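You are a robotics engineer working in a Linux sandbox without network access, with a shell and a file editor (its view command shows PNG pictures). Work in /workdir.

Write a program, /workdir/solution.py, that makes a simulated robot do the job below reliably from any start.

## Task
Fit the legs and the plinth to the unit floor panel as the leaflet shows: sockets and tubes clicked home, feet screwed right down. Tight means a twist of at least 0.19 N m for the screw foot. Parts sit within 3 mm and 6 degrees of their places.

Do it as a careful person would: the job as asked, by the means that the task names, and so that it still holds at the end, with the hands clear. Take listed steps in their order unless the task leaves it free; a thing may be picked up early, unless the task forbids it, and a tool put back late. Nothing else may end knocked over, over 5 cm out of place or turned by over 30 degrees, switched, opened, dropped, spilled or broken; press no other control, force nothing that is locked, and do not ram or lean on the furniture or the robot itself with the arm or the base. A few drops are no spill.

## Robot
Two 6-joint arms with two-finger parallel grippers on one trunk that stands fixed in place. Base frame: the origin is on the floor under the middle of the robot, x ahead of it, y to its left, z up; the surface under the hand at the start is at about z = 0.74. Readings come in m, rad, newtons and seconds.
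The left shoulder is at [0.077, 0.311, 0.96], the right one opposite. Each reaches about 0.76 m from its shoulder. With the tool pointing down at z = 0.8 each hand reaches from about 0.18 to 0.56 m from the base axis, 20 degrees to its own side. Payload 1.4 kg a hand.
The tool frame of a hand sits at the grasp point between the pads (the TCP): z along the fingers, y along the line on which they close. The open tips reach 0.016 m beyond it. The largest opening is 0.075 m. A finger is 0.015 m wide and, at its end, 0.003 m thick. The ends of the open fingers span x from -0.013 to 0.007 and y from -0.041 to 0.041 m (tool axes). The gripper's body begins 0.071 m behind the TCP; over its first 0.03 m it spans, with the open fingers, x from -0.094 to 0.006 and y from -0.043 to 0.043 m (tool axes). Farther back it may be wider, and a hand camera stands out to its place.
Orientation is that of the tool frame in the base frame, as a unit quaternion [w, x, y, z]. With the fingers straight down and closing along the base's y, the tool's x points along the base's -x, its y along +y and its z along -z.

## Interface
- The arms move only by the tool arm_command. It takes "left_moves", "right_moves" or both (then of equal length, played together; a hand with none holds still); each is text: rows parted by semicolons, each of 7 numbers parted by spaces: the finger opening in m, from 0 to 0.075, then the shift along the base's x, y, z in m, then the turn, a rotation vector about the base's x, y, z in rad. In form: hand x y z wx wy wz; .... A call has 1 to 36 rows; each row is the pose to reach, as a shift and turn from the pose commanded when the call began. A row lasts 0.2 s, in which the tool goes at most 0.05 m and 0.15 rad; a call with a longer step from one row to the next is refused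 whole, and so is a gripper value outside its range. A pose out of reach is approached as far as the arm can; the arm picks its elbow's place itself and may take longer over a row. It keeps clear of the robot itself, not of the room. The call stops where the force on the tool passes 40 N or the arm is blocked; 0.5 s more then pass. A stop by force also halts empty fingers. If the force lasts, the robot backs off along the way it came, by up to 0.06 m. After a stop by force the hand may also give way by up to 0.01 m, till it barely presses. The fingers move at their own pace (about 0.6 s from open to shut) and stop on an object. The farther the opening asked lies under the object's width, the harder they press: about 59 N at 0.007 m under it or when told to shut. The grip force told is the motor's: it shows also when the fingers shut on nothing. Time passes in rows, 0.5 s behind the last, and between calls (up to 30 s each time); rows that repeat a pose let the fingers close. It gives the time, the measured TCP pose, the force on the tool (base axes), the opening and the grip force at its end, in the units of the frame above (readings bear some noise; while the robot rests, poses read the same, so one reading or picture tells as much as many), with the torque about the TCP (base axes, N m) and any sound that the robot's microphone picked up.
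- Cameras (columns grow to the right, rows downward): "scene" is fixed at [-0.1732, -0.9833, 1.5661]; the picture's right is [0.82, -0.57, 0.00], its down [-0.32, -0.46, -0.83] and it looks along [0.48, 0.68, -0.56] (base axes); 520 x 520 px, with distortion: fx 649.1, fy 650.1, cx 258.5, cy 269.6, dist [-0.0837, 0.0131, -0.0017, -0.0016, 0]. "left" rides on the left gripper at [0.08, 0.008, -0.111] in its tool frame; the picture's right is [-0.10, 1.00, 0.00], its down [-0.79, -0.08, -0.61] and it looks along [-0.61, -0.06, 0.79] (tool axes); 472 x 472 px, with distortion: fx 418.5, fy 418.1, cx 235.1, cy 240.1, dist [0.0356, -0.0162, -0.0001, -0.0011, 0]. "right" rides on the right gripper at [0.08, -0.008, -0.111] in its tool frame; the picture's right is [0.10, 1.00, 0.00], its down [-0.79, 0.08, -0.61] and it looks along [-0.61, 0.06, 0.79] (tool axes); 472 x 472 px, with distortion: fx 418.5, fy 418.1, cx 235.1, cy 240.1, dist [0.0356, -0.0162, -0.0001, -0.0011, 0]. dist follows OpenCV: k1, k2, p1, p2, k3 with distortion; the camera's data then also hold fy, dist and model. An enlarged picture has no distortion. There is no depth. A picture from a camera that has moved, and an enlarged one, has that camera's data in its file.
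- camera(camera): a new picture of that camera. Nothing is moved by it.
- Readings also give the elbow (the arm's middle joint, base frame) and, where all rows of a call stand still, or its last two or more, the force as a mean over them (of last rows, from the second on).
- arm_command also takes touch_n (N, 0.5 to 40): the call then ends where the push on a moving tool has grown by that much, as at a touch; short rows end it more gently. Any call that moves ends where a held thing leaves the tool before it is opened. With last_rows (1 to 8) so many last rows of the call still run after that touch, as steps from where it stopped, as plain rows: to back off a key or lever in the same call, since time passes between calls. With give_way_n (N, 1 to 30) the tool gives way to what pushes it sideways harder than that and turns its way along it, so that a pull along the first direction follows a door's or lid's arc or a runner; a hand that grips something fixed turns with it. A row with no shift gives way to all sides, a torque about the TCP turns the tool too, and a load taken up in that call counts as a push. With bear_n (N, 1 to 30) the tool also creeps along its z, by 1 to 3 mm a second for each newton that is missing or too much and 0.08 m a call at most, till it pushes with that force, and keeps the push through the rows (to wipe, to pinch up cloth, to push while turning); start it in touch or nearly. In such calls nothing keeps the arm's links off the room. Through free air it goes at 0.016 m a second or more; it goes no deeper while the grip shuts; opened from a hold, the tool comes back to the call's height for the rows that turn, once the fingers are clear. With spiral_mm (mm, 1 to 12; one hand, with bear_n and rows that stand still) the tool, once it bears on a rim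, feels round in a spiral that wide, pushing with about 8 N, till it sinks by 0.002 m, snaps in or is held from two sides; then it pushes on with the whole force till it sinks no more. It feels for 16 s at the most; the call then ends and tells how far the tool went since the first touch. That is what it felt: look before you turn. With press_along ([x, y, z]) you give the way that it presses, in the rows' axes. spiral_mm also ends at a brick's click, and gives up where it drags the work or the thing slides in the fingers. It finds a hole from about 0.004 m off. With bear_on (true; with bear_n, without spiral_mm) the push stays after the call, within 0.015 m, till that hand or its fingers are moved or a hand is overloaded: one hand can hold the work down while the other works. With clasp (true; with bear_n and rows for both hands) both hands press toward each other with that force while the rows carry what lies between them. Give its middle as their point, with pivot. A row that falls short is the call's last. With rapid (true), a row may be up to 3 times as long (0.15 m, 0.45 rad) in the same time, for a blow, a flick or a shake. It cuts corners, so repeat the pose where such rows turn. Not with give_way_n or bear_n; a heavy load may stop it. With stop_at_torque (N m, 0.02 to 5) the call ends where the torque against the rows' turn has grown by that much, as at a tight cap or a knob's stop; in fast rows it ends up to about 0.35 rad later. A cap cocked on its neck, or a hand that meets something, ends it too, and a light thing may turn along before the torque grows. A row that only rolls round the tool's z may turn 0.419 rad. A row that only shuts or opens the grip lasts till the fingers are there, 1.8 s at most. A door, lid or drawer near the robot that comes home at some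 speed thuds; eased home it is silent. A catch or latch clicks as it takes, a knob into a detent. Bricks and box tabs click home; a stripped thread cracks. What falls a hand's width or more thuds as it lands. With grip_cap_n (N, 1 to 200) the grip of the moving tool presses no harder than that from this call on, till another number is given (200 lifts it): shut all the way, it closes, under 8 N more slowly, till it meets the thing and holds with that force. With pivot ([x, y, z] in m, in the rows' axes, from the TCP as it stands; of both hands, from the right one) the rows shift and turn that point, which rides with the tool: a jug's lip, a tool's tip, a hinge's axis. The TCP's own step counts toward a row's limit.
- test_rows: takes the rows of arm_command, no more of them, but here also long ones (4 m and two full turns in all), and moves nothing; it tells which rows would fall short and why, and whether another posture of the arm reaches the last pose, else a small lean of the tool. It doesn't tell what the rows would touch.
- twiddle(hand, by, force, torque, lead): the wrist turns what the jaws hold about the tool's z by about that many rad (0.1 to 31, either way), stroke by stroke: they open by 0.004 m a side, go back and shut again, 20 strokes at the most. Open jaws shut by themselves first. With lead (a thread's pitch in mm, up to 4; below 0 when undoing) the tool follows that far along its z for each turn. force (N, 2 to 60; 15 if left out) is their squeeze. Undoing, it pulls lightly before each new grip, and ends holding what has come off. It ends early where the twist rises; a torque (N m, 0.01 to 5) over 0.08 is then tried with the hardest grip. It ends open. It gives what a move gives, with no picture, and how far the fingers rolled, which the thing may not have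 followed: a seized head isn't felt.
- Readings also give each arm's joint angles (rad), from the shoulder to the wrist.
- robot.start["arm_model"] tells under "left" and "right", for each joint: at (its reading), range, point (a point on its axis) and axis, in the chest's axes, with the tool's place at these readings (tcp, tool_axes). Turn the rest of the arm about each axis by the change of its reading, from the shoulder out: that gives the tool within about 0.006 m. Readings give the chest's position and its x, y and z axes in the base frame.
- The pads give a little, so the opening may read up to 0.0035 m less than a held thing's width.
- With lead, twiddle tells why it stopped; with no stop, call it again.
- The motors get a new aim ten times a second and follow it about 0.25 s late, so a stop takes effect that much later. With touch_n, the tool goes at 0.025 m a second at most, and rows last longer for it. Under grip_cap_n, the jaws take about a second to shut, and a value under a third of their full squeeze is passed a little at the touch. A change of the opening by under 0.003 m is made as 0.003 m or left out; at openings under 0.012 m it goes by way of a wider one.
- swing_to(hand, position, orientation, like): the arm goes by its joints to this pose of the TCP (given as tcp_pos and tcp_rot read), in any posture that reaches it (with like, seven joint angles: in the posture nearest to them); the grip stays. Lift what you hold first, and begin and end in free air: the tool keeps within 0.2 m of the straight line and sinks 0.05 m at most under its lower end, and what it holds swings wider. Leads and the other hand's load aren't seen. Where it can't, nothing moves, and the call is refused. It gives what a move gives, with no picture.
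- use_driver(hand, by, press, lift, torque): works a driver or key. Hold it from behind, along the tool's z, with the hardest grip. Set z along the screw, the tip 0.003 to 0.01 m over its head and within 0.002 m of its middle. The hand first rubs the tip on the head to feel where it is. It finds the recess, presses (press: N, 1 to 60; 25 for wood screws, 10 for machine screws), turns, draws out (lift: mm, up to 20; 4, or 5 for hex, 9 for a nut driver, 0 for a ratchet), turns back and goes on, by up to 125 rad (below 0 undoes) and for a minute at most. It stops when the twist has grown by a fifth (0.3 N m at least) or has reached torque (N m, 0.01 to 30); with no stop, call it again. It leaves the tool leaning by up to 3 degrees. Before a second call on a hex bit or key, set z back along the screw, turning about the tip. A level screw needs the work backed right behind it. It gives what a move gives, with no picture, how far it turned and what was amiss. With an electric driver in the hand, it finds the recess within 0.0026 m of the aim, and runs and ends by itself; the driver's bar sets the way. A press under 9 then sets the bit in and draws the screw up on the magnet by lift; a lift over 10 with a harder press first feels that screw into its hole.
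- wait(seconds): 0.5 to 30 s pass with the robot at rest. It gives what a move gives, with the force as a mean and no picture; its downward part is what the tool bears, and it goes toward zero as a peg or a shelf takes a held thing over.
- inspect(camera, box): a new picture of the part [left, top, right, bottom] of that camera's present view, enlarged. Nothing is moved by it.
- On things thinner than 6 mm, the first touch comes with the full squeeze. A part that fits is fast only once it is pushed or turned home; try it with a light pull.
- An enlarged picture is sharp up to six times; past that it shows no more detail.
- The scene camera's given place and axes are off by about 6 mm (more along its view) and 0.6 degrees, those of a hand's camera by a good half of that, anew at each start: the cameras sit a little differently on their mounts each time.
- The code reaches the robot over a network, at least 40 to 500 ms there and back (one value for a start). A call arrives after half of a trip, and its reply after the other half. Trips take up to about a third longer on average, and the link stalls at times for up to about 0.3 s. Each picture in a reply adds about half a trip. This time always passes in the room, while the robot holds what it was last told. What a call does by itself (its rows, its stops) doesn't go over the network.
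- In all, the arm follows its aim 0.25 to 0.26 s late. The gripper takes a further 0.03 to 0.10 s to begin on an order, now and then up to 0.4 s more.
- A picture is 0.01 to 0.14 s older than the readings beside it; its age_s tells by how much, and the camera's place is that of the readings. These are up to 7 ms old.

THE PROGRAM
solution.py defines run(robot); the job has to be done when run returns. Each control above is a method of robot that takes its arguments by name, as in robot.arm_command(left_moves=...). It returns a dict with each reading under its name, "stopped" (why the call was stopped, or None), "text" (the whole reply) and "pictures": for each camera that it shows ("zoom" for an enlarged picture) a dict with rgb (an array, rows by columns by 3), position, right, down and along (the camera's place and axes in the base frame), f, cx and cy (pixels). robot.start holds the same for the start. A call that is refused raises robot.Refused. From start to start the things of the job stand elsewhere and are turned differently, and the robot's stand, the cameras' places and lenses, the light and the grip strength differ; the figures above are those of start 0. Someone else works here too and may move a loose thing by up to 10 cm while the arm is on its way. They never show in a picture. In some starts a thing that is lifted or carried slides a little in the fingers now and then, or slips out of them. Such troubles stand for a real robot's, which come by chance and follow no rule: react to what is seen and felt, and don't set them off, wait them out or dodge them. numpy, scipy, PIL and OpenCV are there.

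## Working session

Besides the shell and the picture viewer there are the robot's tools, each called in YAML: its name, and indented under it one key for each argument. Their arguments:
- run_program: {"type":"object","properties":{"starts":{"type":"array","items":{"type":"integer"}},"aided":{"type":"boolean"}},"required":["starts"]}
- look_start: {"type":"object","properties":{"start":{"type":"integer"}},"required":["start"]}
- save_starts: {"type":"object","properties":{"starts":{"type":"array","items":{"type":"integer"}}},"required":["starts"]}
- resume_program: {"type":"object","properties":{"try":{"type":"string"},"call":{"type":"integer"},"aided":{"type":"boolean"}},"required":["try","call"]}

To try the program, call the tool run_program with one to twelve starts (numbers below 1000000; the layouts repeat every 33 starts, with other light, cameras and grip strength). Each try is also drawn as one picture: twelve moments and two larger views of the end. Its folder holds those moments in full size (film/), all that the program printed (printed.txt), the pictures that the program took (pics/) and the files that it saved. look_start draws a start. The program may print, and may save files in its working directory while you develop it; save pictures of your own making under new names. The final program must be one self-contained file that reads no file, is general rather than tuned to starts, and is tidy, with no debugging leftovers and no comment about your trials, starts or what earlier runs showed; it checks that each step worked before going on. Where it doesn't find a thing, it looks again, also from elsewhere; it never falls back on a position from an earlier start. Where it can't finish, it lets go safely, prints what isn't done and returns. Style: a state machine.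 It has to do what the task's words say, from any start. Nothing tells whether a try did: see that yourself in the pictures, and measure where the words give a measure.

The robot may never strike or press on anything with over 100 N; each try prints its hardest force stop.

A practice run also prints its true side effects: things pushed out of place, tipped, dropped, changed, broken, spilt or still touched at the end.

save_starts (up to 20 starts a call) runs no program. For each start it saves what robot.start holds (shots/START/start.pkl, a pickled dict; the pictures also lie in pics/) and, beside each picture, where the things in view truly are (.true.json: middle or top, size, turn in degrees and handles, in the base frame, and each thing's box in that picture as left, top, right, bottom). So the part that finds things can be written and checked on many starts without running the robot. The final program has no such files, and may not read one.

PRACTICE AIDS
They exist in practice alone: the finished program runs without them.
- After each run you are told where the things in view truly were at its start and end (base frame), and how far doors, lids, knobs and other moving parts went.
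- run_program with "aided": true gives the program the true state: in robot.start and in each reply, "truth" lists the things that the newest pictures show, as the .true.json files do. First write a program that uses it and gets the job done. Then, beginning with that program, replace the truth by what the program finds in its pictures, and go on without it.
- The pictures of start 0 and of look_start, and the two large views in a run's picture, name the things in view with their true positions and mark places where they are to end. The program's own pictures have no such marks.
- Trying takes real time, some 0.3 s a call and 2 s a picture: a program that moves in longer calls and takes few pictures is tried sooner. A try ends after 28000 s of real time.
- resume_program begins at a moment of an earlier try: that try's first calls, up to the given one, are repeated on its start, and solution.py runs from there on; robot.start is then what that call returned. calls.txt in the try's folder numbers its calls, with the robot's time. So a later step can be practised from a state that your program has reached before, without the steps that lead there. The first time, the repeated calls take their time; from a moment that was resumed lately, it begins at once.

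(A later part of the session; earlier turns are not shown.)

```bash
cd /workdir && wc -l src/* && cat src/80_plinth*
```

```text
    21 src/00_head.py
    93 src/10_geometry.py
   195 src/20_arm.py
    87 src/30_things.py
   286 src/40_vision.py
   194 src/45_finding.py
   134 src/50_planner.py
   169 src/55_grips.py
   201 src/60_rig.py
    81 src/65_calibration.py
   128 src/70_handling.py
   189 src/72_fitting.py
    92 src/75_screwing.py
   451 src/80_plinth.py
   217 src/90_job.py
  2538 total
# ---------------------------------------------------------------- hanging the plinth

PINS = np.array([(-0.105, -0.0095, 0.0263), (0.105, -0.0095, 0.0263)])
PIN_DEPTH = 0.0137
PLINTH_WEIGHT = 3.5
PINCH, ASKEW = 12, 38 * DEG
CLIP_LEEWAY = 12 * DEG
PLINTH_SKIN = np.column_stack(grid(np.linspace(-0.15, 0.15, 31), (0, 0.016), (0.003, 0.03, 0.06, 0.12)))
EYE = np.array([(0, 0.037, 0.016)])
LEG = Kind("leg", "black", SOCKET.pieces[1:] + [Drum(16, 40, 116), Drum(27.2, 115.3, 128.8, foot=(0.2, 0.2), crown=(7, 1.6))])


def sight_plinth(rig, view, start, pivot, held=False):
    """The Fit of the plinth from among starts around a pose. One that is held is also sought where it may have slid to."""
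    shifts = np.column_stack(grid((0, -0.01, 0.01), (0, -0.004, 0.004, -0.008, 0.008), (0, -0.005, 0.005)))
    others = [leg for leg in rig.fitted() if norm(leg.middle - origin(view.pose)) < norm(pivot - origin(view.pose)) + 0.2]
    fits = [Fit([view], PLINTH, start @ shift(*by), [0.004] * 3 + [0.015] * 3, (8, 5, 3, 2), others, pivot) for by in shifts]
    fit = max(fits, key=lambda fit: fit.matched - (norm(between(start, fit.pose)[:3]) / 0.004) ** 2)
    if held and fit.share < 0.55:
        slid = max((Fit([view], PLINTH, twisted(start @ shift(x, 0, z), np.r_[[0] * 5, turn], pivot), [0.006] * 3 + [0.04] * 3,
                        (20, 12, 8, 5, 3, 2), others, pivot)
                    for x, z, turn in zip(*grid((-0.01, 0, 0.01), np.arange(-0.048, 0.001, 0.012), (-0.08, 0, 0.08)))),
                   key=lambda fit: fit.matched)
        say("  slid?", (between(start, slid.pose) * 1e3).round(0), slid.matched, round(slid.share, 2), "near", fit.matched, round(fit.share, 2))  # dev
        fit = slid if slid.share > 0.55 and slid.matched > fit.matched + 20 else fit
    say("  board", view.arm.name, (between(start, fit.pose) * 1e3).round(0), fit.matched, round(fit.share, 2))  # dev
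    keep("board" + view.arm.name[0], view, [Thing(PLINTH, fit.pose)])  # dev
    return fit


def sight_leg(rig, views, hole):
    """The Fit of the leg at that hole."""
    base, clip = rig.seat(SOCKET, hole), rig.fitted(CLIP, hole)[0]
    others = [part for part in rig.fitted() if part.seat[1] != hole and part.seat[1] > 1] + [clip]
    leg = best_fit(views, LEG, base, [0.003, 0.003, 0.002, 0.008, 0.008, 0], others, place(clip.pose, EYE)[0])
    say("  leg", hole, (between(base, leg.pose) * 1e3).round(1), leg.matched, round(leg.share, 2))  # dev
    keep(f"leg{hole}", views[0], [Thing(LEG, leg.pose)])  # dev
    return leg


def peer_at_clip(rig, hole, facing=np.zeros(3)):
    """A close picture of the clip at that hole."""
    around = np.column_stack(grid((-0.012, 0.012), (0.03, 0.042), (0.005, 0.02, 0.035)))
    points = place(rig.seat(CLIP, hole), np.vstack([around, [(0, 0, 0.115), (0, -0.035, -0.02)]]))
    return rig.peer(points, (0.2, 0.3), facing)


def turn_of(rig, clip):
    return heading(inverse(rig.seat(*clip.seat)) @ clip.pose)


def eye_offsets(rig):
    """How far each clip's eye is off its place, along the panel's axes."""
    return np.array([place(spin("z", turn_of(rig, rig.fitted(CLIP, hole)[0])), EYE)[0] for hole in (0, 1)]) - EYE


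def worst_turn(rig):
    """The turn of the clip that is farther off its place."""
    return max((turn_of(rig, clip) for clip in rig.fitted(CLIP)), key=abs)


def sight_clip(rig, clip):
    """Takes the clip's turn on its tube from a close look, or from a second one where the first is unclear."""
    hole, facing = clip.seat[1], np.zeros(3)
    others = rig.fitted(TUBE) + rig.fitted(FOOT) + [Thing(BRACKETS, plinth.pose) for plinth in rig.loose(PLINTH)]
    for _ in range(2):
        view = peer_at_clip(rig, hole, facing)
        views = [view, rig.look(view.arm, clip.middle, 0.11)]
        leg = sight_leg(rig, views, hole)
        ring = leg.pose @ inverse(rig.seat(SOCKET, hole)) @ clip.pose
        fits = [Fit(views[1:], CLIP, ring @ spin("z", turn * DEG), [0.0005] * 3 + [0, 0, 0.05], (10, 6, 3, 2), others,
                    origin(ring)) for turn in range(0, 360, 6)]
        turned = max(fits, key=lambda fit: fit.matched + 4 * (fit is fits[0]))
        say("  clip", hole, round(heading(inverse(rig.seat(CLIP, hole)) @ clip.pose @ inverse(ring) @ turned.pose) / DEG, 1), round(turned.share, 2), turned.matched, np.percentile([fit.matched for fit in fits], [50, 80]), fits[0].matched)  # dev
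        keep(f"clip{hole}", views[1], [Thing(CLIP, turned.pose)])  # dev
        if leg.share > 0.35 and turned.share > 0.3 and turned.matched > 1.4 * np.median([fit.matched for fit in fits]):
            clip.pose = clip.pose @ spin("z", heading(inverse(ring) @ turned.pose))
            verdict(rig, view.arm, clip)  # dev
            return
        facing = -axis_of(view.pose, "z") * (1, 1, 0)
    if leg.share < 0.35:
        raise Setback("the legs are not where they were")


def blocks_clips(rig, plinth):
    """Whether the plinth stands where the eyes go as the clips are turned to their places."""
    eyes = [place(rig.seat(*clip.seat) @ spin("z", np.linspace(0, turn_of(rig, clip), 12)), EYE)[:, 0] for clip in rig.fitted(CLIP)]
    return room_around(np.vstack(eyes), 0.008, [Thing(BRACKETS, plinth.pose)]) < 0.004


def parking(rig):
    """A pose beside the plinth's seat, at which its pins are clear of the clips' way back."""
    return rig.seat(PLINTH, 0) @ shift(np.copysign(0.022, worst_turn(rig)))


def turn_clip(rig, clip):
    """Reaches down past the foot and turns the clip toward its place, as far as one grip allows."""
    grips = (spin("z", np.arange(0, 360, 4) * DEG)[:, None] @ across(0.016, np.arange(20, 71, 5), 0.042)[0]).reshape(-1, 4, 4)
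    opening, rises = 0.06, (LIFT, 0.06, 0.1)
    for by in -turn_of(rig, clip) / np.array([1, 2, 4]):
        costs = np.array([sum(effort(arm, pose @ grips, rise, rig.obstacles(clip) + [Thing(CLIP, pose)], opening, spare=0.5)
                              for pose in (clip.pose, clip.pose @ spin("z", by)) for rise in rises) for arm in rig.arms])
        if np.isfinite(costs).any():
            break
    else:
        raise Setback("the clip cannot be reached")
    hand, best = np.unravel_index(np.argmin(costs), costs.shape)
    arm, grip = rig.arms[hand], grips[best]
    say("  TURN CLIP", clip.seat[1], arm.name, round(by / DEG), "tilt", round(lean_of(grip @ spin("x", np.pi)) / DEG), costs.min())  # dev
    arm.opening = opening
    rig.travel(arm, arm.solve(way_out(clip.pose @ grip, rises[-1])[1])[0])
    reach_for(rig, arm, clip.pose @ grip)
    rig.set_jaws({arm: 0.0}, grip_cap_n=GENTLE)
    say("  shut", round(arm.width, 4), (between(clip.pose @ grip, arm.tool) * 1e3).round(1), arm.force)  # dev
    if abs(arm.width - 0.0415) < 0.004:
        clip.pose = clip.pose @ spin("z", swivel(rig, arm, clip, grip, 0.0, by, 4 * DEG)[0])
    let_go(rig, arm, opening, rises[-1])


def look_at_plinth(rig, plinth):
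    """Takes the plinth's pose from a wide view."""
    points = place(plinth.pose, np.column_stack(grid(np.linspace(-0.16, 0.16, 7), (-0.02,), (0.01, 0.06, 0.13))))
    relocate(rig, rig.peer(points, (0.3, 0.42), axis_of(plinth.pose, "y")), plinth)


def peer_at_end(rig, hole):
    """A close picture of the leg at that hole, with the plinth's face and end behind it."""
    points = np.array([(0.15, -0.003, z) for z in (0.01, 0.05, 0.09, 0.12)] + [(0.13, -0.003, 0.003), (0.12, -0.003, 0.12),
                      (0.105, -0.0465, 0.135), (0.105, -0.08, 0.005), (0.135, -0.0465, 0.005)]) * (2 * hole - 1, 1, 1)
    return rig.peer(place(rig.seat(PLINTH, 0), points), (0.22, 0.34), axis_of(rig.panel.pose, "y"))


def pin_miss(rig, view, hole, plinth):
    """How far the pin at that hole is off its place, along the panel's axes, if the plinth stands on the panel."""
    leg = sight_leg(rig, [view], hole)
    seat = leg.pose @ shift(*-HOLES[hole]) @ PLINTH_SEAT
    start = seat @ shift(*place(inverse(rig.seat(PLINTH, 0)), origin(plinth.pose)[None])[0] * (1, 1, 0))
    board = best_fit([view], PLINTH, start, [0.002, 0.002, 0, 0.006, 0.006, 0.006], rig.fitted(), place(start, PINS)[hole])
    miss = (place(inverse(seat) @ board.pose, PINS) - PINS)[hole]
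    say("  pin", hole, view.arm.name, (miss * 1e3).round(1), (between(seat, board.pose)[3:] / DEG).round(1), board.matched, round(board.share, 2))  # dev
    keep(f"pin{hole}", view, [Thing(PLINTH, board.pose)])  # dev
    verdict(rig, view.arm, Thing(PLINTH, rig.seat(PLINTH, 0)))  # dev
    if min(leg.share, board.share) < 0.35:
        raise Setback("the plinth is not at its seat", plinth.middle)
    plinth.pose = rig.seat(PLINTH, 0) @ shift(*miss)
    return miss


def pinch(skew, shallower=0.0):
    """For fingers askew on an end of the plinth: how far they reach past its corner, how much of its length lies
    between them, and their width."""
    overlap = 0.021 - 0.007 * skew - shallower
    bite = (overlap + 0.016 * np.sin(skew)) / np.cos(skew)
    return overlap, bite, 0.016 * np.cos(skew) + bite * np.sin(skew)


def skew_of(grip):
    return np.arcsin(min(abs(grip[0, 1]), 0.9))


def grips_at_end(side):
    """Grips on one end of the plinth, by styles and skews, with their widths and drawbacks. Askew, a hand reaches farther."""
    heights, tilts = (column[:, None] for column in grid([0.07, 0.08, 0.09, 0.105, 0.118], np.arange(40, 90, 4) * DEG))
    skews = np.arange(0, 61, 5) * DEG + 0 * tilts
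    overlap, bite, widths = pinch(skews)
    poses = (shift(side * (0.15 - bite / 2), 0.008, heights) @ spin("z", np.pi / 2 + side * (np.pi / 2 - skews))
             @ shift(overlap / 2) @ pointing(0, tilts) @ shift(0.011, 0, -0.0165))
    return poses, widths, 2.5 * skews ** 2 + 30 * np.maximum(heights - 0.105, 0)


def grips_on_top(places=(0,), drawback=2):
    places, turns, tilts = (column[:, None] for column in grid(places, [0, np.pi], np.arange(-20, 61, 5) * DEG))
    poses = shift(places, 0.008, 0.104) @ pointing(turns, tilts) @ shift(*-PAD)
    return poses, np.full(tilts.shape, 0.016), drawback + tilts ** 2 / 2


def blindness(arm, grips):
    """The share of the nearest pin and leg that lies outside the picture of a hand with these grips."""
    points = np.array([(0.105, -0.0095, z) for z in (0.015, 0.03, 0.05)] + [(0.105, y, 0.05) for y in (-0.03, -0.05, -0.07)])
    seen = place(inverse(grips @ arm.mount), points * (-arm.side, 1, 1))
    return np.mean(np.any(np.abs(seen[..., :2]) > 0.54 * seen[..., 2:], -1), -1)


def easiest_hold(arm, family, start, way, end, things):
    """The cost of the easiest grip of a family, that grip at each pose of the way, and its width at the start.

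    Where one skew does not suit both the start and the end, the hand swivels on the plinth as it goes.
    """
    poses, spans, drawbacks = family
    taking, leaving = (drawbacks + effort(arm, pose @ poses, 0.0, things + [Thing(PLINTH, pose)], spans + 0.014, 0, 0.6)
                       for pose in (start, end))
    swivels = np.abs(np.subtract.outer(*[np.arange(poses.shape[1])] * 2))
    costs = taking[:, :, None] + (leaving + 2 * blindness(arm, poses) * swivels.any())[:, None] + 0.3 * swivels + (swivels > 0)
    for best in np.argsort(costs, None)[:min(np.isfinite(costs).sum(), 200)]:
        style, first, last = np.unravel_index(best, costs.shape)
        grips = blend(poses[style, first], poses[style, last], np.linspace(0, 1, len(way)))
        joints, room = arm.solve(way @ grips)
        if room.min() > 0.02 and clearance(arm, joints, things, spans[style, first]).min() > 0.002:
            return costs.flat[best], grips, spans[style, first]
    return np.inf, None, None


def plinth_room(poses, things):
    """How far the plinth keeps from the things at each pose."""
    return room_around(place(poses, np.vstack([PLINTH_SKIN, BRACKETS.corners[::4]])), 0, things)


def plinth_way(start, end, things):
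    """Poses that lead from over one pose of the plinth to over another, as low as the things allow."""
    for height in (TABLE + 0.055, TABLE + 0.17):
        first, last = (moved(pose, (height - pose[2, 3]) * UP) for pose in (start, end))
        way = np.concatenate([first[None], glide(first, last, 0.02)])
        if plinth_room(way, [thing for thing in things if thing.kind is FOOT]).min() > 0.003:
            break
    return way


class Carry:
    """The easiest way for one of the teams of hands to bring the plinth from one pose to another, and the doing of it.

    grips: each hand's pose on the plinth. trim: by how much the hands are told to go beyond, so that they get there.
    """

    def __init__(self, rig, start, end, final=False, teams=None):
        self.rig, self.goal, self.final, self.trim = rig, end, final, np.zeros(6)
        things = [thing for thing in rig.things if thing.kind is not PLINTH]
        self.way = end[None] if teams else plinth_way(start, end @ shift(y=0.012 * final), things)
        right, left = rig.arms
        options = [{arm: easiest_hold(arm, family, start, self.way, end, things) for arm, family in team.items()} for team in
                   teams or ({right: grips_at_end(1), left: grips_at_end(-1)}, {right: grips_on_top()}, {left: grips_on_top()})]
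        costs = [sum(hold[0] for hold in option.values()) for option in options]
        self.cost, self.holds = min(costs), options[np.argmin(costs)]
        self.plinth, self.grips = None, {}

    @property
    def pose(self):
        """Where the hands have the plinth."""
        marks = 0.03 * np.vstack([np.eye(3), -np.eye(3)])
        own, now = (place(np.array(tools), marks).reshape(-1, 3)
                    for tools in (list(self.grips.values()), [arm.tool for arm in self.grips]))
        pose = shift(*now.mean(0))
        pose[:3, :3] = Rotation.align_vectors(now - now.mean(0), own - own.mean(0))[0].as_matrix()
        return pose @ shift(*-own.mean(0))

    def know(self, pose):
        self.plinth.pose = pose
        self.grips = {arm: inverse(pose) @ arm.tool for arm in self.holds}

    def go(self, *poses, step=0.012, bearing=PLINTH_WEIGHT, shove=0.0, grips=None):
        """Takes the plinth straight from pose to pose, bearing so much of its weight, shoving it lengthwise and
        swivelling to other grips.

        So that it is not squeezed out, hands that sit askew press toward each other and shut only so far.
        """
        path = np.vstack([glide(start, end, step) for start, end in zip((self.pose,) + poses, poses)])
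        path = np.array([twisted(pose, self.trim, origin(pose)) for pose in path])
        before, self.grips = self.grips, grips or self.grips
        clasp = PINCH * max(np.sin(max(map(skew_of, self.grips.values()))) - 0.35, 0) * (len(self.grips) > 1)
        for arm, grip in self.grips.items():
            if arm.load:
                arm.opening = pinch(skew_of(grip), 0.007)[2] * (skew_of(grip) > ASKEW)
            lengthwise = (shove - clasp * np.sign(grip[0, 3])) * axis_of(path[-1], "x")
            arm.push = np.r_[bearing / len(self.grips) * UP + lengthwise, 0, 0, 0]
        shares = np.linspace(0, 1, len(path) + 1)[1:]
        self.rig.move({arm: arm.solve(path @ blend(before[arm], grip, shares))[0] for arm, grip in self.grips.items()})
        self.plinth.pose = self.pose

    def settle(self, pose, within=0.0012):
        """Takes the plinth to the pose and nudges it until it is there."""
        self.go(pose, step=0.006)
        for _ in range(3):
            say("  settle", (between(pose, self.pose) * 1e3).round(1), [round(arm.width, 4) for arm in self.grips])  # dev
            if norm(place(pose, PINS) - place(self.pose, PINS)).max() < within:
                break
            self.trim = np.clip(self.trim + 0.7 * between(self.pose, pose), *np.outer((-1, 1), [0.03] * 3 + [0.1] * 3))
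            self.go(pose)

    def grasp(self, plinth, squeeze):
        rig, self.plinth, tools = self.rig, plinth, {}
        for arm in rig.arms:
            rig.park(arm)
        for arm, (_, grips, width) in self.holds.items():
            arm.opening, tool = min(width + 0.022, OPEN), plinth.pose @ grips[0]
            rig.travel(arm, arm.solve(way_out(tool, 0)[1])[0], alone=False)
            view = rig.look(arm)
            fit = sight_plinth(rig, view, plinth.pose, origin(tool))
            if fit.share < 0.4:
                raise Setback("the plinth is not where it was", plinth.middle)
            tools[arm] = moved(tool, origin(fit.pose @ grips[0]) - origin(tool))
        for arm, tool in tools.items():
            rig.slide(arm, way_out(tool, 0)[1], tool, step=0.008)
            arm.push = np.zeros(6)
            rig.settle(arm, tool, 0.002)
        rig.set_jaws({arm: width * (skew_of(grips[0]) > ASKEW) for arm, (_, grips, width) in self.holds.items()}, grip_cap_n=squeeze)
        say("  shut", [(round(arm.width, 4), round(float(self.holds[arm][2]), 4), (between(tools[arm], arm.tool) * 1e3).round(0)) for arm in tools])  # dev
        self.know(plinth.pose)
        if any(not max(0.012, self.holds[arm][2] - 0.012) < arm.width < self.holds[arm][2] + 0.01 for arm in tools):
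            self.let_go()
            raise Setback("the plinth was missed", plinth.middle)
        self.go(plinth.pose, bearing=0)
        say("  clasped", [(round(arm.width, 4), (between(tools[arm], arm.tool) * 1e3).round(0)) for arm in tools])  # dev
        for arm in tools:
            arm.load, arm.held_width = Thing(PLINTH, inverse(self.grips[arm])), 0.016

    def take(self, plinth):
        start = plinth.pose
        self.grasp(plinth, PINCH if len(self.holds) > 1 else FIRM)
        self.go(start)
        verdict(self.rig, self.rig.arms[0], Thing(PLINTH, self.pose))  # dev
        self.go(moved(start, 0.015 * UP), self.way[0], step=0.006)
        for k, pose in enumerate(self.way[1:]):
            self.go(pose, step=0.008, grips={arm: grips[k + 1] @ inverse(grips[k]) @ self.grips[arm]
                                             for arm, (_, grips, _) in self.holds.items()})
            say("  carried", [round(arm.width, 4) for arm in self.grips], (between(pose, self.pose) * 1e3).round(0))  # dev
            if len(self.grips) > 1 and (abs(self.pose[2, 3] - pose[2, 3]) > 0.007 or k == len(self.way) - 2):
                self.look()

    def let_go(self):
        for arm in self.grips:
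            arm.load, arm.push = None, np.zeros(6)
        self.rig.move({arm: arm.joints for arm in self.grips})
        self.rig.set_jaws({arm: min(max(arm.width, 0.016) + 0.016, OPEN) for arm in self.grips}, grip_cap_n=FIRM)
        for arm in self.grips:
            arm.push = None
            self.rig.slide(arm, way_out(arm.tool, 0)[1], step=0.008)

    def look(self):
        """Takes from a picture of each pin how the hands have the plinth. Returns the holes, views and Fits that showed it."""
        rig, start, seen = self.rig, self.pose, []
        for hole in (0, 1):
            view = rig.look(rig.arms[1 - hole]) if len(self.grips) > 1 else peer_at_clip(rig, hole)
            board = sight_plinth(rig, view, start, place(start, PINS)[hole], held=True)
            if board.share > 0.4:
                seen.append((hole, view, board))
        if seen:
            self.know(blend(seen[0][2].pose, seen[-1][2].pose, [0.5])[0])
        return seen

    def lower(self, rest):
        """Stands the plinth at a pose, by a way that keeps its pins over the clips, and lets go."""
        height = max(self.pose[2, 3], rest[2, 3] + PIN_DEPTH + HOVER)
        self.go(moved(self.pose, (height - self.pose[2, 3]) * UP), step=0.006)
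        self.settle(moved(rest, (height - rest[2, 3]) * UP), 0.003)
        self.settle(moved(rest, 0.008 * UP), 0.002)
        self.go(moved(rest, -0.003 * UP), step=0.004, bearing=0)
        self.plinth.pose = moved(rest, (origin(self.pose) - origin(rest)) * (1, 1, 0))
        self.let_go()

    def sight(self):
        """Looks at both pins and legs. Returns the mouths of the eyes, as the hands' readings have them."""
        rig, seen = self.rig, self.look()
        if not seen:
            raise Setback("the plinth has shifted in the fingers", self.plinth.middle)
        eyes = np.array([place(rig.fitted(CLIP, hole)[0].pose, EYE)[0] for hole in (0, 1)])
        slopes = self.goal[:3, :3] @ np.eye(5)[[(0, 1, 2), (0, 3, 4)],]
        normal, pull = np.eye(5) / 0.005 ** 2, np.zeros(5)
        for hole, view, board in seen:
            leg, ray = sight_leg(rig, [view], hole), unit(eyes[hole] - origin(view.pose))
            if leg.share > 0.35:
                miss = (place(leg.pose @ inverse(rig.seat(SOCKET, hole)), eyes) - eyes
                        - place(board.pose, PINS) + place(self.pose, PINS))[hole]
                weight = slopes[hole].T @ inverse(board.doubt + leg.doubt + np.eye(3) * 0.0004 ** 2 + np.outer(ray, ray) * 0.002 ** 2)
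                normal, pull = normal + weight @ slopes[hole], pull + weight @ miss
        say("  eyes", (np.linalg.solve(normal, pull) * 1e3).round(1), (np.sqrt(np.diag(inverse(normal))) * 1e3).round(1), "pins off", (((place(self.pose, PINS) - eyes - slopes @ np.linalg.solve(normal, pull)) @ self.goal[:3, :3]) * 1e3).round(1).tolist())  # dev
        verdict(rig, seen[0][1].arm, Thing(PLINTH, rig.seat(PLINTH, 0)))  # dev
        return eyes + slopes @ np.linalg.solve(normal, pull)

    def over(self, points, offsets):
        """The upright pose that has the pins at the points, each off by so much along the panel's axes."""
        first, second = points + np.array(offsets) @ self.goal[:3, :3].T
        along = unit(second - first)
        return (shift(*(first + second) / 2) @ spin("z", np.arctan2(along[1], along[0])) @ spin("y", -np.arcsin(along[2]))
                @ shift(*-PINS.mean(0)))

    def hang(self):
        """Dabs each pin on its eye until it sinks in, then centres the plinth and stands it on the panel."""
        self.settle(moved(self.goal @ shift(y=0.012), (PIN_DEPTH + HOVER + 0.005) * UP), 0.003)
        eyes, offsets = self.sight(), np.zeros((2, 3))
        sunk, searches = np.zeros(2, bool), [Search(0.0018, 0.002) for _ in PINS]
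        for attempt in range(16):
            lead, apart = int(sunk[0]), (eyes[1] - eyes[0]) @ self.goal[:3, 0] - norm(PINS[1] - PINS[0])
            offsets[lead, :2] = searches[lead].best()
            offsets[1 - lead, 0] = offsets[lead, 0] + apart * (2 * lead - 1)
            offsets[:, 2] = np.where(sunk, -0.008, 0.007)
            if attempt % 4 == 0 and not sunk.any():
                self.settle(self.over(eyes, offsets + (0, 0.003, 0)), 0.003)
                eyes = self.sight()
            self.settle(self.over(eyes, offsets))
            offsets[:, 2] = np.where(sunk | (np.abs(offsets[:, 0] - offsets[lead, 0]) < 0.005), -0.011, 0.003)
            self.go(self.over(eyes, offsets), step=0.004, bearing=PLINTH_WEIGHT / 2)
            misses = (place(self.pose, PINS) - eyes) @ self.goal[:3, :3]
            sunk = (misses[:, 2] < -0.0055) & (sunk | (norm(misses[:, :2]) < 0.008))
            say("  peck", lead, (searches[lead].best() * 1e3).round(1), (misses * 1e3).round(1).tolist(), sunk)  # dev
            offsets[:, :2] = misses[:, :2]
            if sunk.all():
                offsets[:, 0] -= 0.8 * np.mean((misses + eye_offsets(self.rig))[:, 0])
                self.go(self.over(eyes, offsets), step=0.002)
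                offsets[:, 2] = -PIN_DEPTH - 0.003
                self.go(self.over(eyes, offsets), step=0.004, bearing=0)
                self.plinth.pose = self.goal
                return self.let_go()
            if not sunk[lead]:
                searches[lead].misses.append(misses[lead, :2])
            offsets[:, 2] = np.where(sunk, -0.008, 0.007)
            self.go(self.over(eyes, offsets), step=0.005)
        self.go(self.over(eyes, [(0, 0, HOVER)] * 2), step=0.005)
        raise Setback("the plinth's pins did not go in")


def plan_carry(rig, plinth):
    """The first Carry toward the plinth's seat: straight there, or to a rest between the legs for a new grip.

    While a clip is to be turned, the Carry leads out of its way.
    """
    final = abs(worst_turn(rig)) < CLIP_LEEWAY
    seat = rig.seat(PLINTH, 0) if final else parking(rig)
    direct = Carry(rig, plinth.pose, seat, final)
    ways = [(direct.cost, direct)]
    x, y, turns = grid((-0.03, 0.03), (-0.05, 0, 0.05), np.arange(-120, -59, 15) * DEG)
    rests = rig.panel.pose @ shift(x, y) @ spin("z", turns)
    for rest in rests[plinth_room(moved(rests, 0.005 * UP), rig.fitted()) > 0.007] if direct.cost == np.inf else ():
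        first = Carry(rig, plinth.pose, rest)
        if first.cost < np.inf:
            ways.append((first.cost + Carry(rig, rest, seat, final).cost, first))
    cost, carry = min(ways, key=lambda way: way[0])
    if cost == np.inf:
        raise Setback("the plinth cannot be brought to its seat")
    return carry


def set_straight(rig, plinth):
    """Slides the hung plinth lengthwise with one hand, while the other watches an end."""
    families = (grips_on_top((-0.05, 0, 0.05), 0), grips_at_end(1), grips_at_end(-1))
    carry = Carry(rig, plinth.pose, plinth.pose, teams=[{arm: grips} for arm in rig.arms for grips in families])
    if carry.cost == np.inf:
        raise Setback("the plinth cannot be reached")
    holder, = carry.holds
    say("  STRAIGHT", describe(carry))  # dev
    carry.grasp(plinth, PINCH)
    try:
        hole = int(np.argmax(norm(place(plinth.pose, PINS) - (origin(holder.tool) + holder.base) / 2)))
        view, target = peer_at_end(rig, hole), carry.pose
        for _ in range(10):
            aside, back, _ = pin_miss(rig, view, hole, plinth)
            if abs(aside) < 0.0008 or abs(back) > 0.005:
                break
            target = target @ shift(-np.clip(0.7 * aside, -0.003, 0.003))
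            carry.go(target, step=0.001, bearing=0, shove=-np.sign(aside))
            view = rig.look(view.arm)
    finally:
        carry.let_go()
```

```bash
cd /workdir && cat src/90_job*
```

```text
# ---------------------------------------------------------------- the job

STEPS = [(kind, hole) for kind, count in ((SOCKET, 4), (TUBE, 4), (CLIP, 2), (FOOT, 4), (PLINTH, 1)) for hole in range(count)]
MOST_PLANS, MOST_SETBACKS, MOST_NUDGES = 14, 7, 4


class Job:
    """A state machine: each state is a method that returns the name of the next."""

    def __init__(self, robot):
        self.rig = Rig(robot)
        self.state, self.step, self.nudges = "calibrate", STEPS[0], 0
        self.move = self.dragging = self.carry = self.doubtful = None
        self.views, self.plans, self.setbacks = [], dict.fromkeys(STEPS, 0), dict.fromkeys(STEPS, 0)

    def advance(self):
        try:
            self.state = getattr(self, self.state)()
        except (Setback, self.rig.robot.Refused) as setback:
            print(f"{self.state}: {setback}")
            say("SETBACK", self.state, setback)  # dev
            if getattr(setback, "where", None) is not None:
                self.doubtful = setback.where
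            self.setbacks[self.step] += 1
            self.state = "recover" if self.setbacks[self.step] < MOST_SETBACKS else "report" if self.state == "finish" else "finish"

    def undone(self):
        return [step for step in STEPS if not any(part.home for part in self.rig.fitted(*step))]

    def calibrate(self):
        rig, unseen = self.rig, [Thing(UNSEEN, shift()), Thing(UNSEEN_WALL, shift())]
        rig.things, self.views = rig.things[:1] + unseen, []
        for arm in rig.arms:
            arm.opening = 0.012
            views = rig.sweep(arm)
            rig.balance(arm.name, views)
            self.views += views
        table = Map(0.005, TABLE + 0.018)
        panel = moved(table.match(table.wood(self.views), PANEL.pieces[0].half[:2], np.arange(0, 180, 4) * DEG)[1], table.height * UP)
        points = origin(panel) + np.column_stack(grid((-0.03, 0.02), (-0.05, 0, 0.05), [0]))
        for arm in rig.arms[::-1]:
            self.views += rig.tour(arm, varied(viewpoints(arm, points, (0.26, 0.42), rig.things, 3000, margin=0.012), 12))
        panel, errors = calibrate(rig.arms, self.views, panel)
        say("calibrated", origin(panel).round(3), round(heading(panel) / DEG), len(errors), np.percentile(errors, [50, 90]).round(1))  # dev
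        rig.panel = Thing(PANEL, panel)
        rig.things = rig.obstacles(*unseen) + [rig.panel, Thing(ROOM, shift(*origin(rig.panel.pose)[:2], TABLE))]
        self.table = (origin(rig.panel.pose)[:2] + (0.07, 0), (0.27, 0.64))
        return "survey"

    def survey(self):
        rig, unseen = self.rig, Thing(UNSEEN, shift())
        area = self.table if self.doubtful is None else (self.doubtful[:2], (0.17, 0.17))
        spots = Map(0.04, TABLE + 0.018, area[0], np.array(area[1]) - 0.02).points.reshape(-1, 3)
        rig.things.append(unseen)
        try:
            views = self.views + rig.cover(spots, self.views, 4, rig.arms)
        finally:
            rig.things.remove(unseen)
        former = [thing for thing in rig.things if thing.kind.tone not in (None, "wood") and not thing.seat
                  and np.all(np.abs(thing.middle[:2] - area[0]) < np.array(area[1]) - 0.04)]
        rig.things = rig.obstacles(*former) + (find_boards(views, area, rig.panel.pose) if self.views else [])
        wanted = {kind: sum(step[0] is kind for step in STEPS) - sum(thing.kind is kind for thing in rig.things) for kind, _ in STEPS}
        found = find_things(views, area, rig.things, wanted, former, self.doubtful)
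        for tube in (thing for thing in found if thing.kind is TUBE):
            tell_ends(tube, views, [thing for thing in found if thing is not tube])
        say("survey", len(views), sum(wanted.values()) - len(found), "missing", [(thing.kind.name, round(lean_of(thing.pose) / DEG)) for thing in found])  # dev
        if KEEP and sum(wanted.values()) > len(found): dump((views, area, rig.things, wanted, found), f"survey_{SPY.n:04d}.pkl")  # dev
        rig.things += found
        self.views, self.doubtful = [], None
        return "choose"

    def choose(self):
        rig = self.rig
        if not self.undone():
            return "finish"
        self.step = kind, hole = self.undone()[0]
        self.plans[self.step] += 1
        if self.plans[self.step] > MOST_PLANS:
            return "finish"
        if rig.fitted(kind, hole):
            return "screw"
        if not rig.loose(kind):
            raise Setback(f"no {kind.name} is in sight")
        if kind is PLINTH:
            return "check_clips"
        task = (rig.arms, rig.loose(kind), rig.seat(kind, hole), rig.panel.pose, rig.things)
        self.move = plan_move(*task, "source")
        self.dragging = None if self.move or kind is not TUBE else plan_drag(rig.arms, rig.loose(kind), rig.things)
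        if self.dragging:
            return "drag"
        self.move = self.move or plan_move(*task, "cramped source")
        if not self.move:
            raise Setback(f"no {kind.name} can be brought to its seat")
        say("MOVE", kind.name, hole, self.move.arm.name, self.move.part.middle.round(2), round(lean_of(self.move.part.pose) / DEG), "tilt", round(lean_of(self.move.part.pose @ self.move.grip @ spin("x", np.pi)) / DEG), "final" if self.move.final else ("rest", origin(self.move.goal).round(2), round(lean_of(self.move.goal) / DEG)), round(self.move.cost, 1))  # dev
        return "take"

    def drag(self):
        say("DRAG", self.dragging[0].name, origin(self.dragging[1]).round(3), origin(self.dragging[2]).round(3))  # dev
        drag(self.rig, *self.dragging)
        self.doubtful = origin(self.dragging[-1])
        return "survey"

    def take(self):
        if not take(self.rig, self.move):
            return "choose"
        return "insert" if self.move.final else "set_down"

    def set_down(self):
        set_down(self.rig, self.move.arm, None if self.move.final else self.move.goal)
        return "choose"

    def insert(self):
        rig, arm, (kind, hole) = self.rig, self.move.arm, self.step
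        tool = best_tool(rig, arm, rig.seat(kind, hole), SEATS[kind][1] + HOVER, FUSSY)
        if tool is None:
            return "set_down"
        say("  fitting tilt", round(lean_of(tool @ spin("x", np.pi)) / DEG))  # dev
        fitting = Fitting(rig, arm, hole, tool)
        fitting.feel_in()
        fitting.send_home()
        return "choose"

    def screw(self):
        arm = screw_down(self.rig, self.rig.fitted(*self.step)[0])
        self.rig.find_panel([arm])
        verdict(self.rig, arm, self.rig.fitted(*self.step)[0])  # dev
        return "choose"

    def check_clips(self):
        rig = self.rig
        for clip in rig.fitted(CLIP):
            sight_clip(rig, clip)
        look_at_plinth(rig, rig.loose(PLINTH)[0])
        return "take_plinth" if abs(worst_turn(rig)) < CLIP_LEEWAY or blocks_clips(rig, rig.loose(PLINTH)[0]) else "turn_clip"

    def turn_clip(self):
        turn_clip(self.rig, max(self.rig.fitted(CLIP), key=lambda clip: abs(turn_of(self.rig, clip))))
        return "choose"

    def take_plinth(self):
        plinth = self.rig.loose(PLINTH)[0]
        self.carry = plan_carry(self.rig, plinth)
        say("CARRY", describe(self.carry))  # dev
        self.carry.take(plinth)
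        if self.carry.final:
            return "hang_plinth"
        self.carry.lower(self.carry.goal)
        return "choose"

    def hang_plinth(self):
        self.carry.hang()
        self.nudges = 0
        return "check_plinth"

    def check_plinth(self):
        rig, plinth = self.rig, self.carry.plinth
        misses = np.array([pin_miss(rig, peer_at_end(rig, hole), hole, plinth) for hole in (0, 1)])
        for clip in rig.fitted(CLIP):
            clip.pose = rig.seat(*clip.seat) @ spin("z", -misses[clip.seat[1], 0] / EYE[0, 1])
            sight_clip(rig, clip)
        if norm(misses - eye_offsets(rig)).max() > 0.0075 or np.abs(misses[:, 1]).max() > 0.0045 or self.nudges > MOST_NUDGES:
            raise Setback("the plinth is not at its seat with its pins in the eyes", plinth.middle)
        if abs(misses[:, 0].mean()) > 0.0016 + 0.0002 * self.nudges:
            return "nudge_plinth"
        plinth.seat, plinth.home = self.step, True
        return "choose"

    def nudge_plinth(self):
        self.nudges += 1
        set_straight(self.rig, self.carry.plinth)
        return "check_plinth"

    def recover(self):
        rig = self.rig
        if not rig.panel:
            return "calibrate"
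        holders = [arm for arm in rig.arms if arm.load]
        again = self.setbacks[self.step] % 3 > 0
        if holders and holders[0].load.kind is PLINTH:
            if again and self.carry.final and len(holders) == len(self.carry.grips):
                return "hang_plinth"
            self.empty_hands()
            return "recover"
        for arm in rig.arms:
            rig.back_off(arm)
        rig.find_panel([arm for arm in rig.arms if not arm.load])
        if holders and again and self.move.final:
            return "insert"
        self.empty_hands()
        return "choose" if holders else "survey"

    def empty_hands(self):
        for arm in self.rig.arms:
            if arm.load and arm.load.kind is PLINTH:
                self.carry.lower(parking(self.rig) if self.carry.final else self.carry.goal)
            elif arm.load:
                set_down(self.rig, arm)

    def finish(self):
        self.empty_hands()
        for arm in self.rig.arms:
            self.rig.back_off(arm)
        for arm in self.rig.arms:
            self.rig.park(arm)
        return "report"

    def report(self):
        names = [f"{kind.name} {hole + 1}" for kind, hole in self.undone()]
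        print("not done: " + ", ".join(names) if names else "legs and plinth are fitted")
        say("END", names[:1], sum(self.setbacks.values()), "setbacks")  # dev
        return "done"


def run(robot):
    job = Job(robot)
    while job.state != "done":
        job.advance()
```

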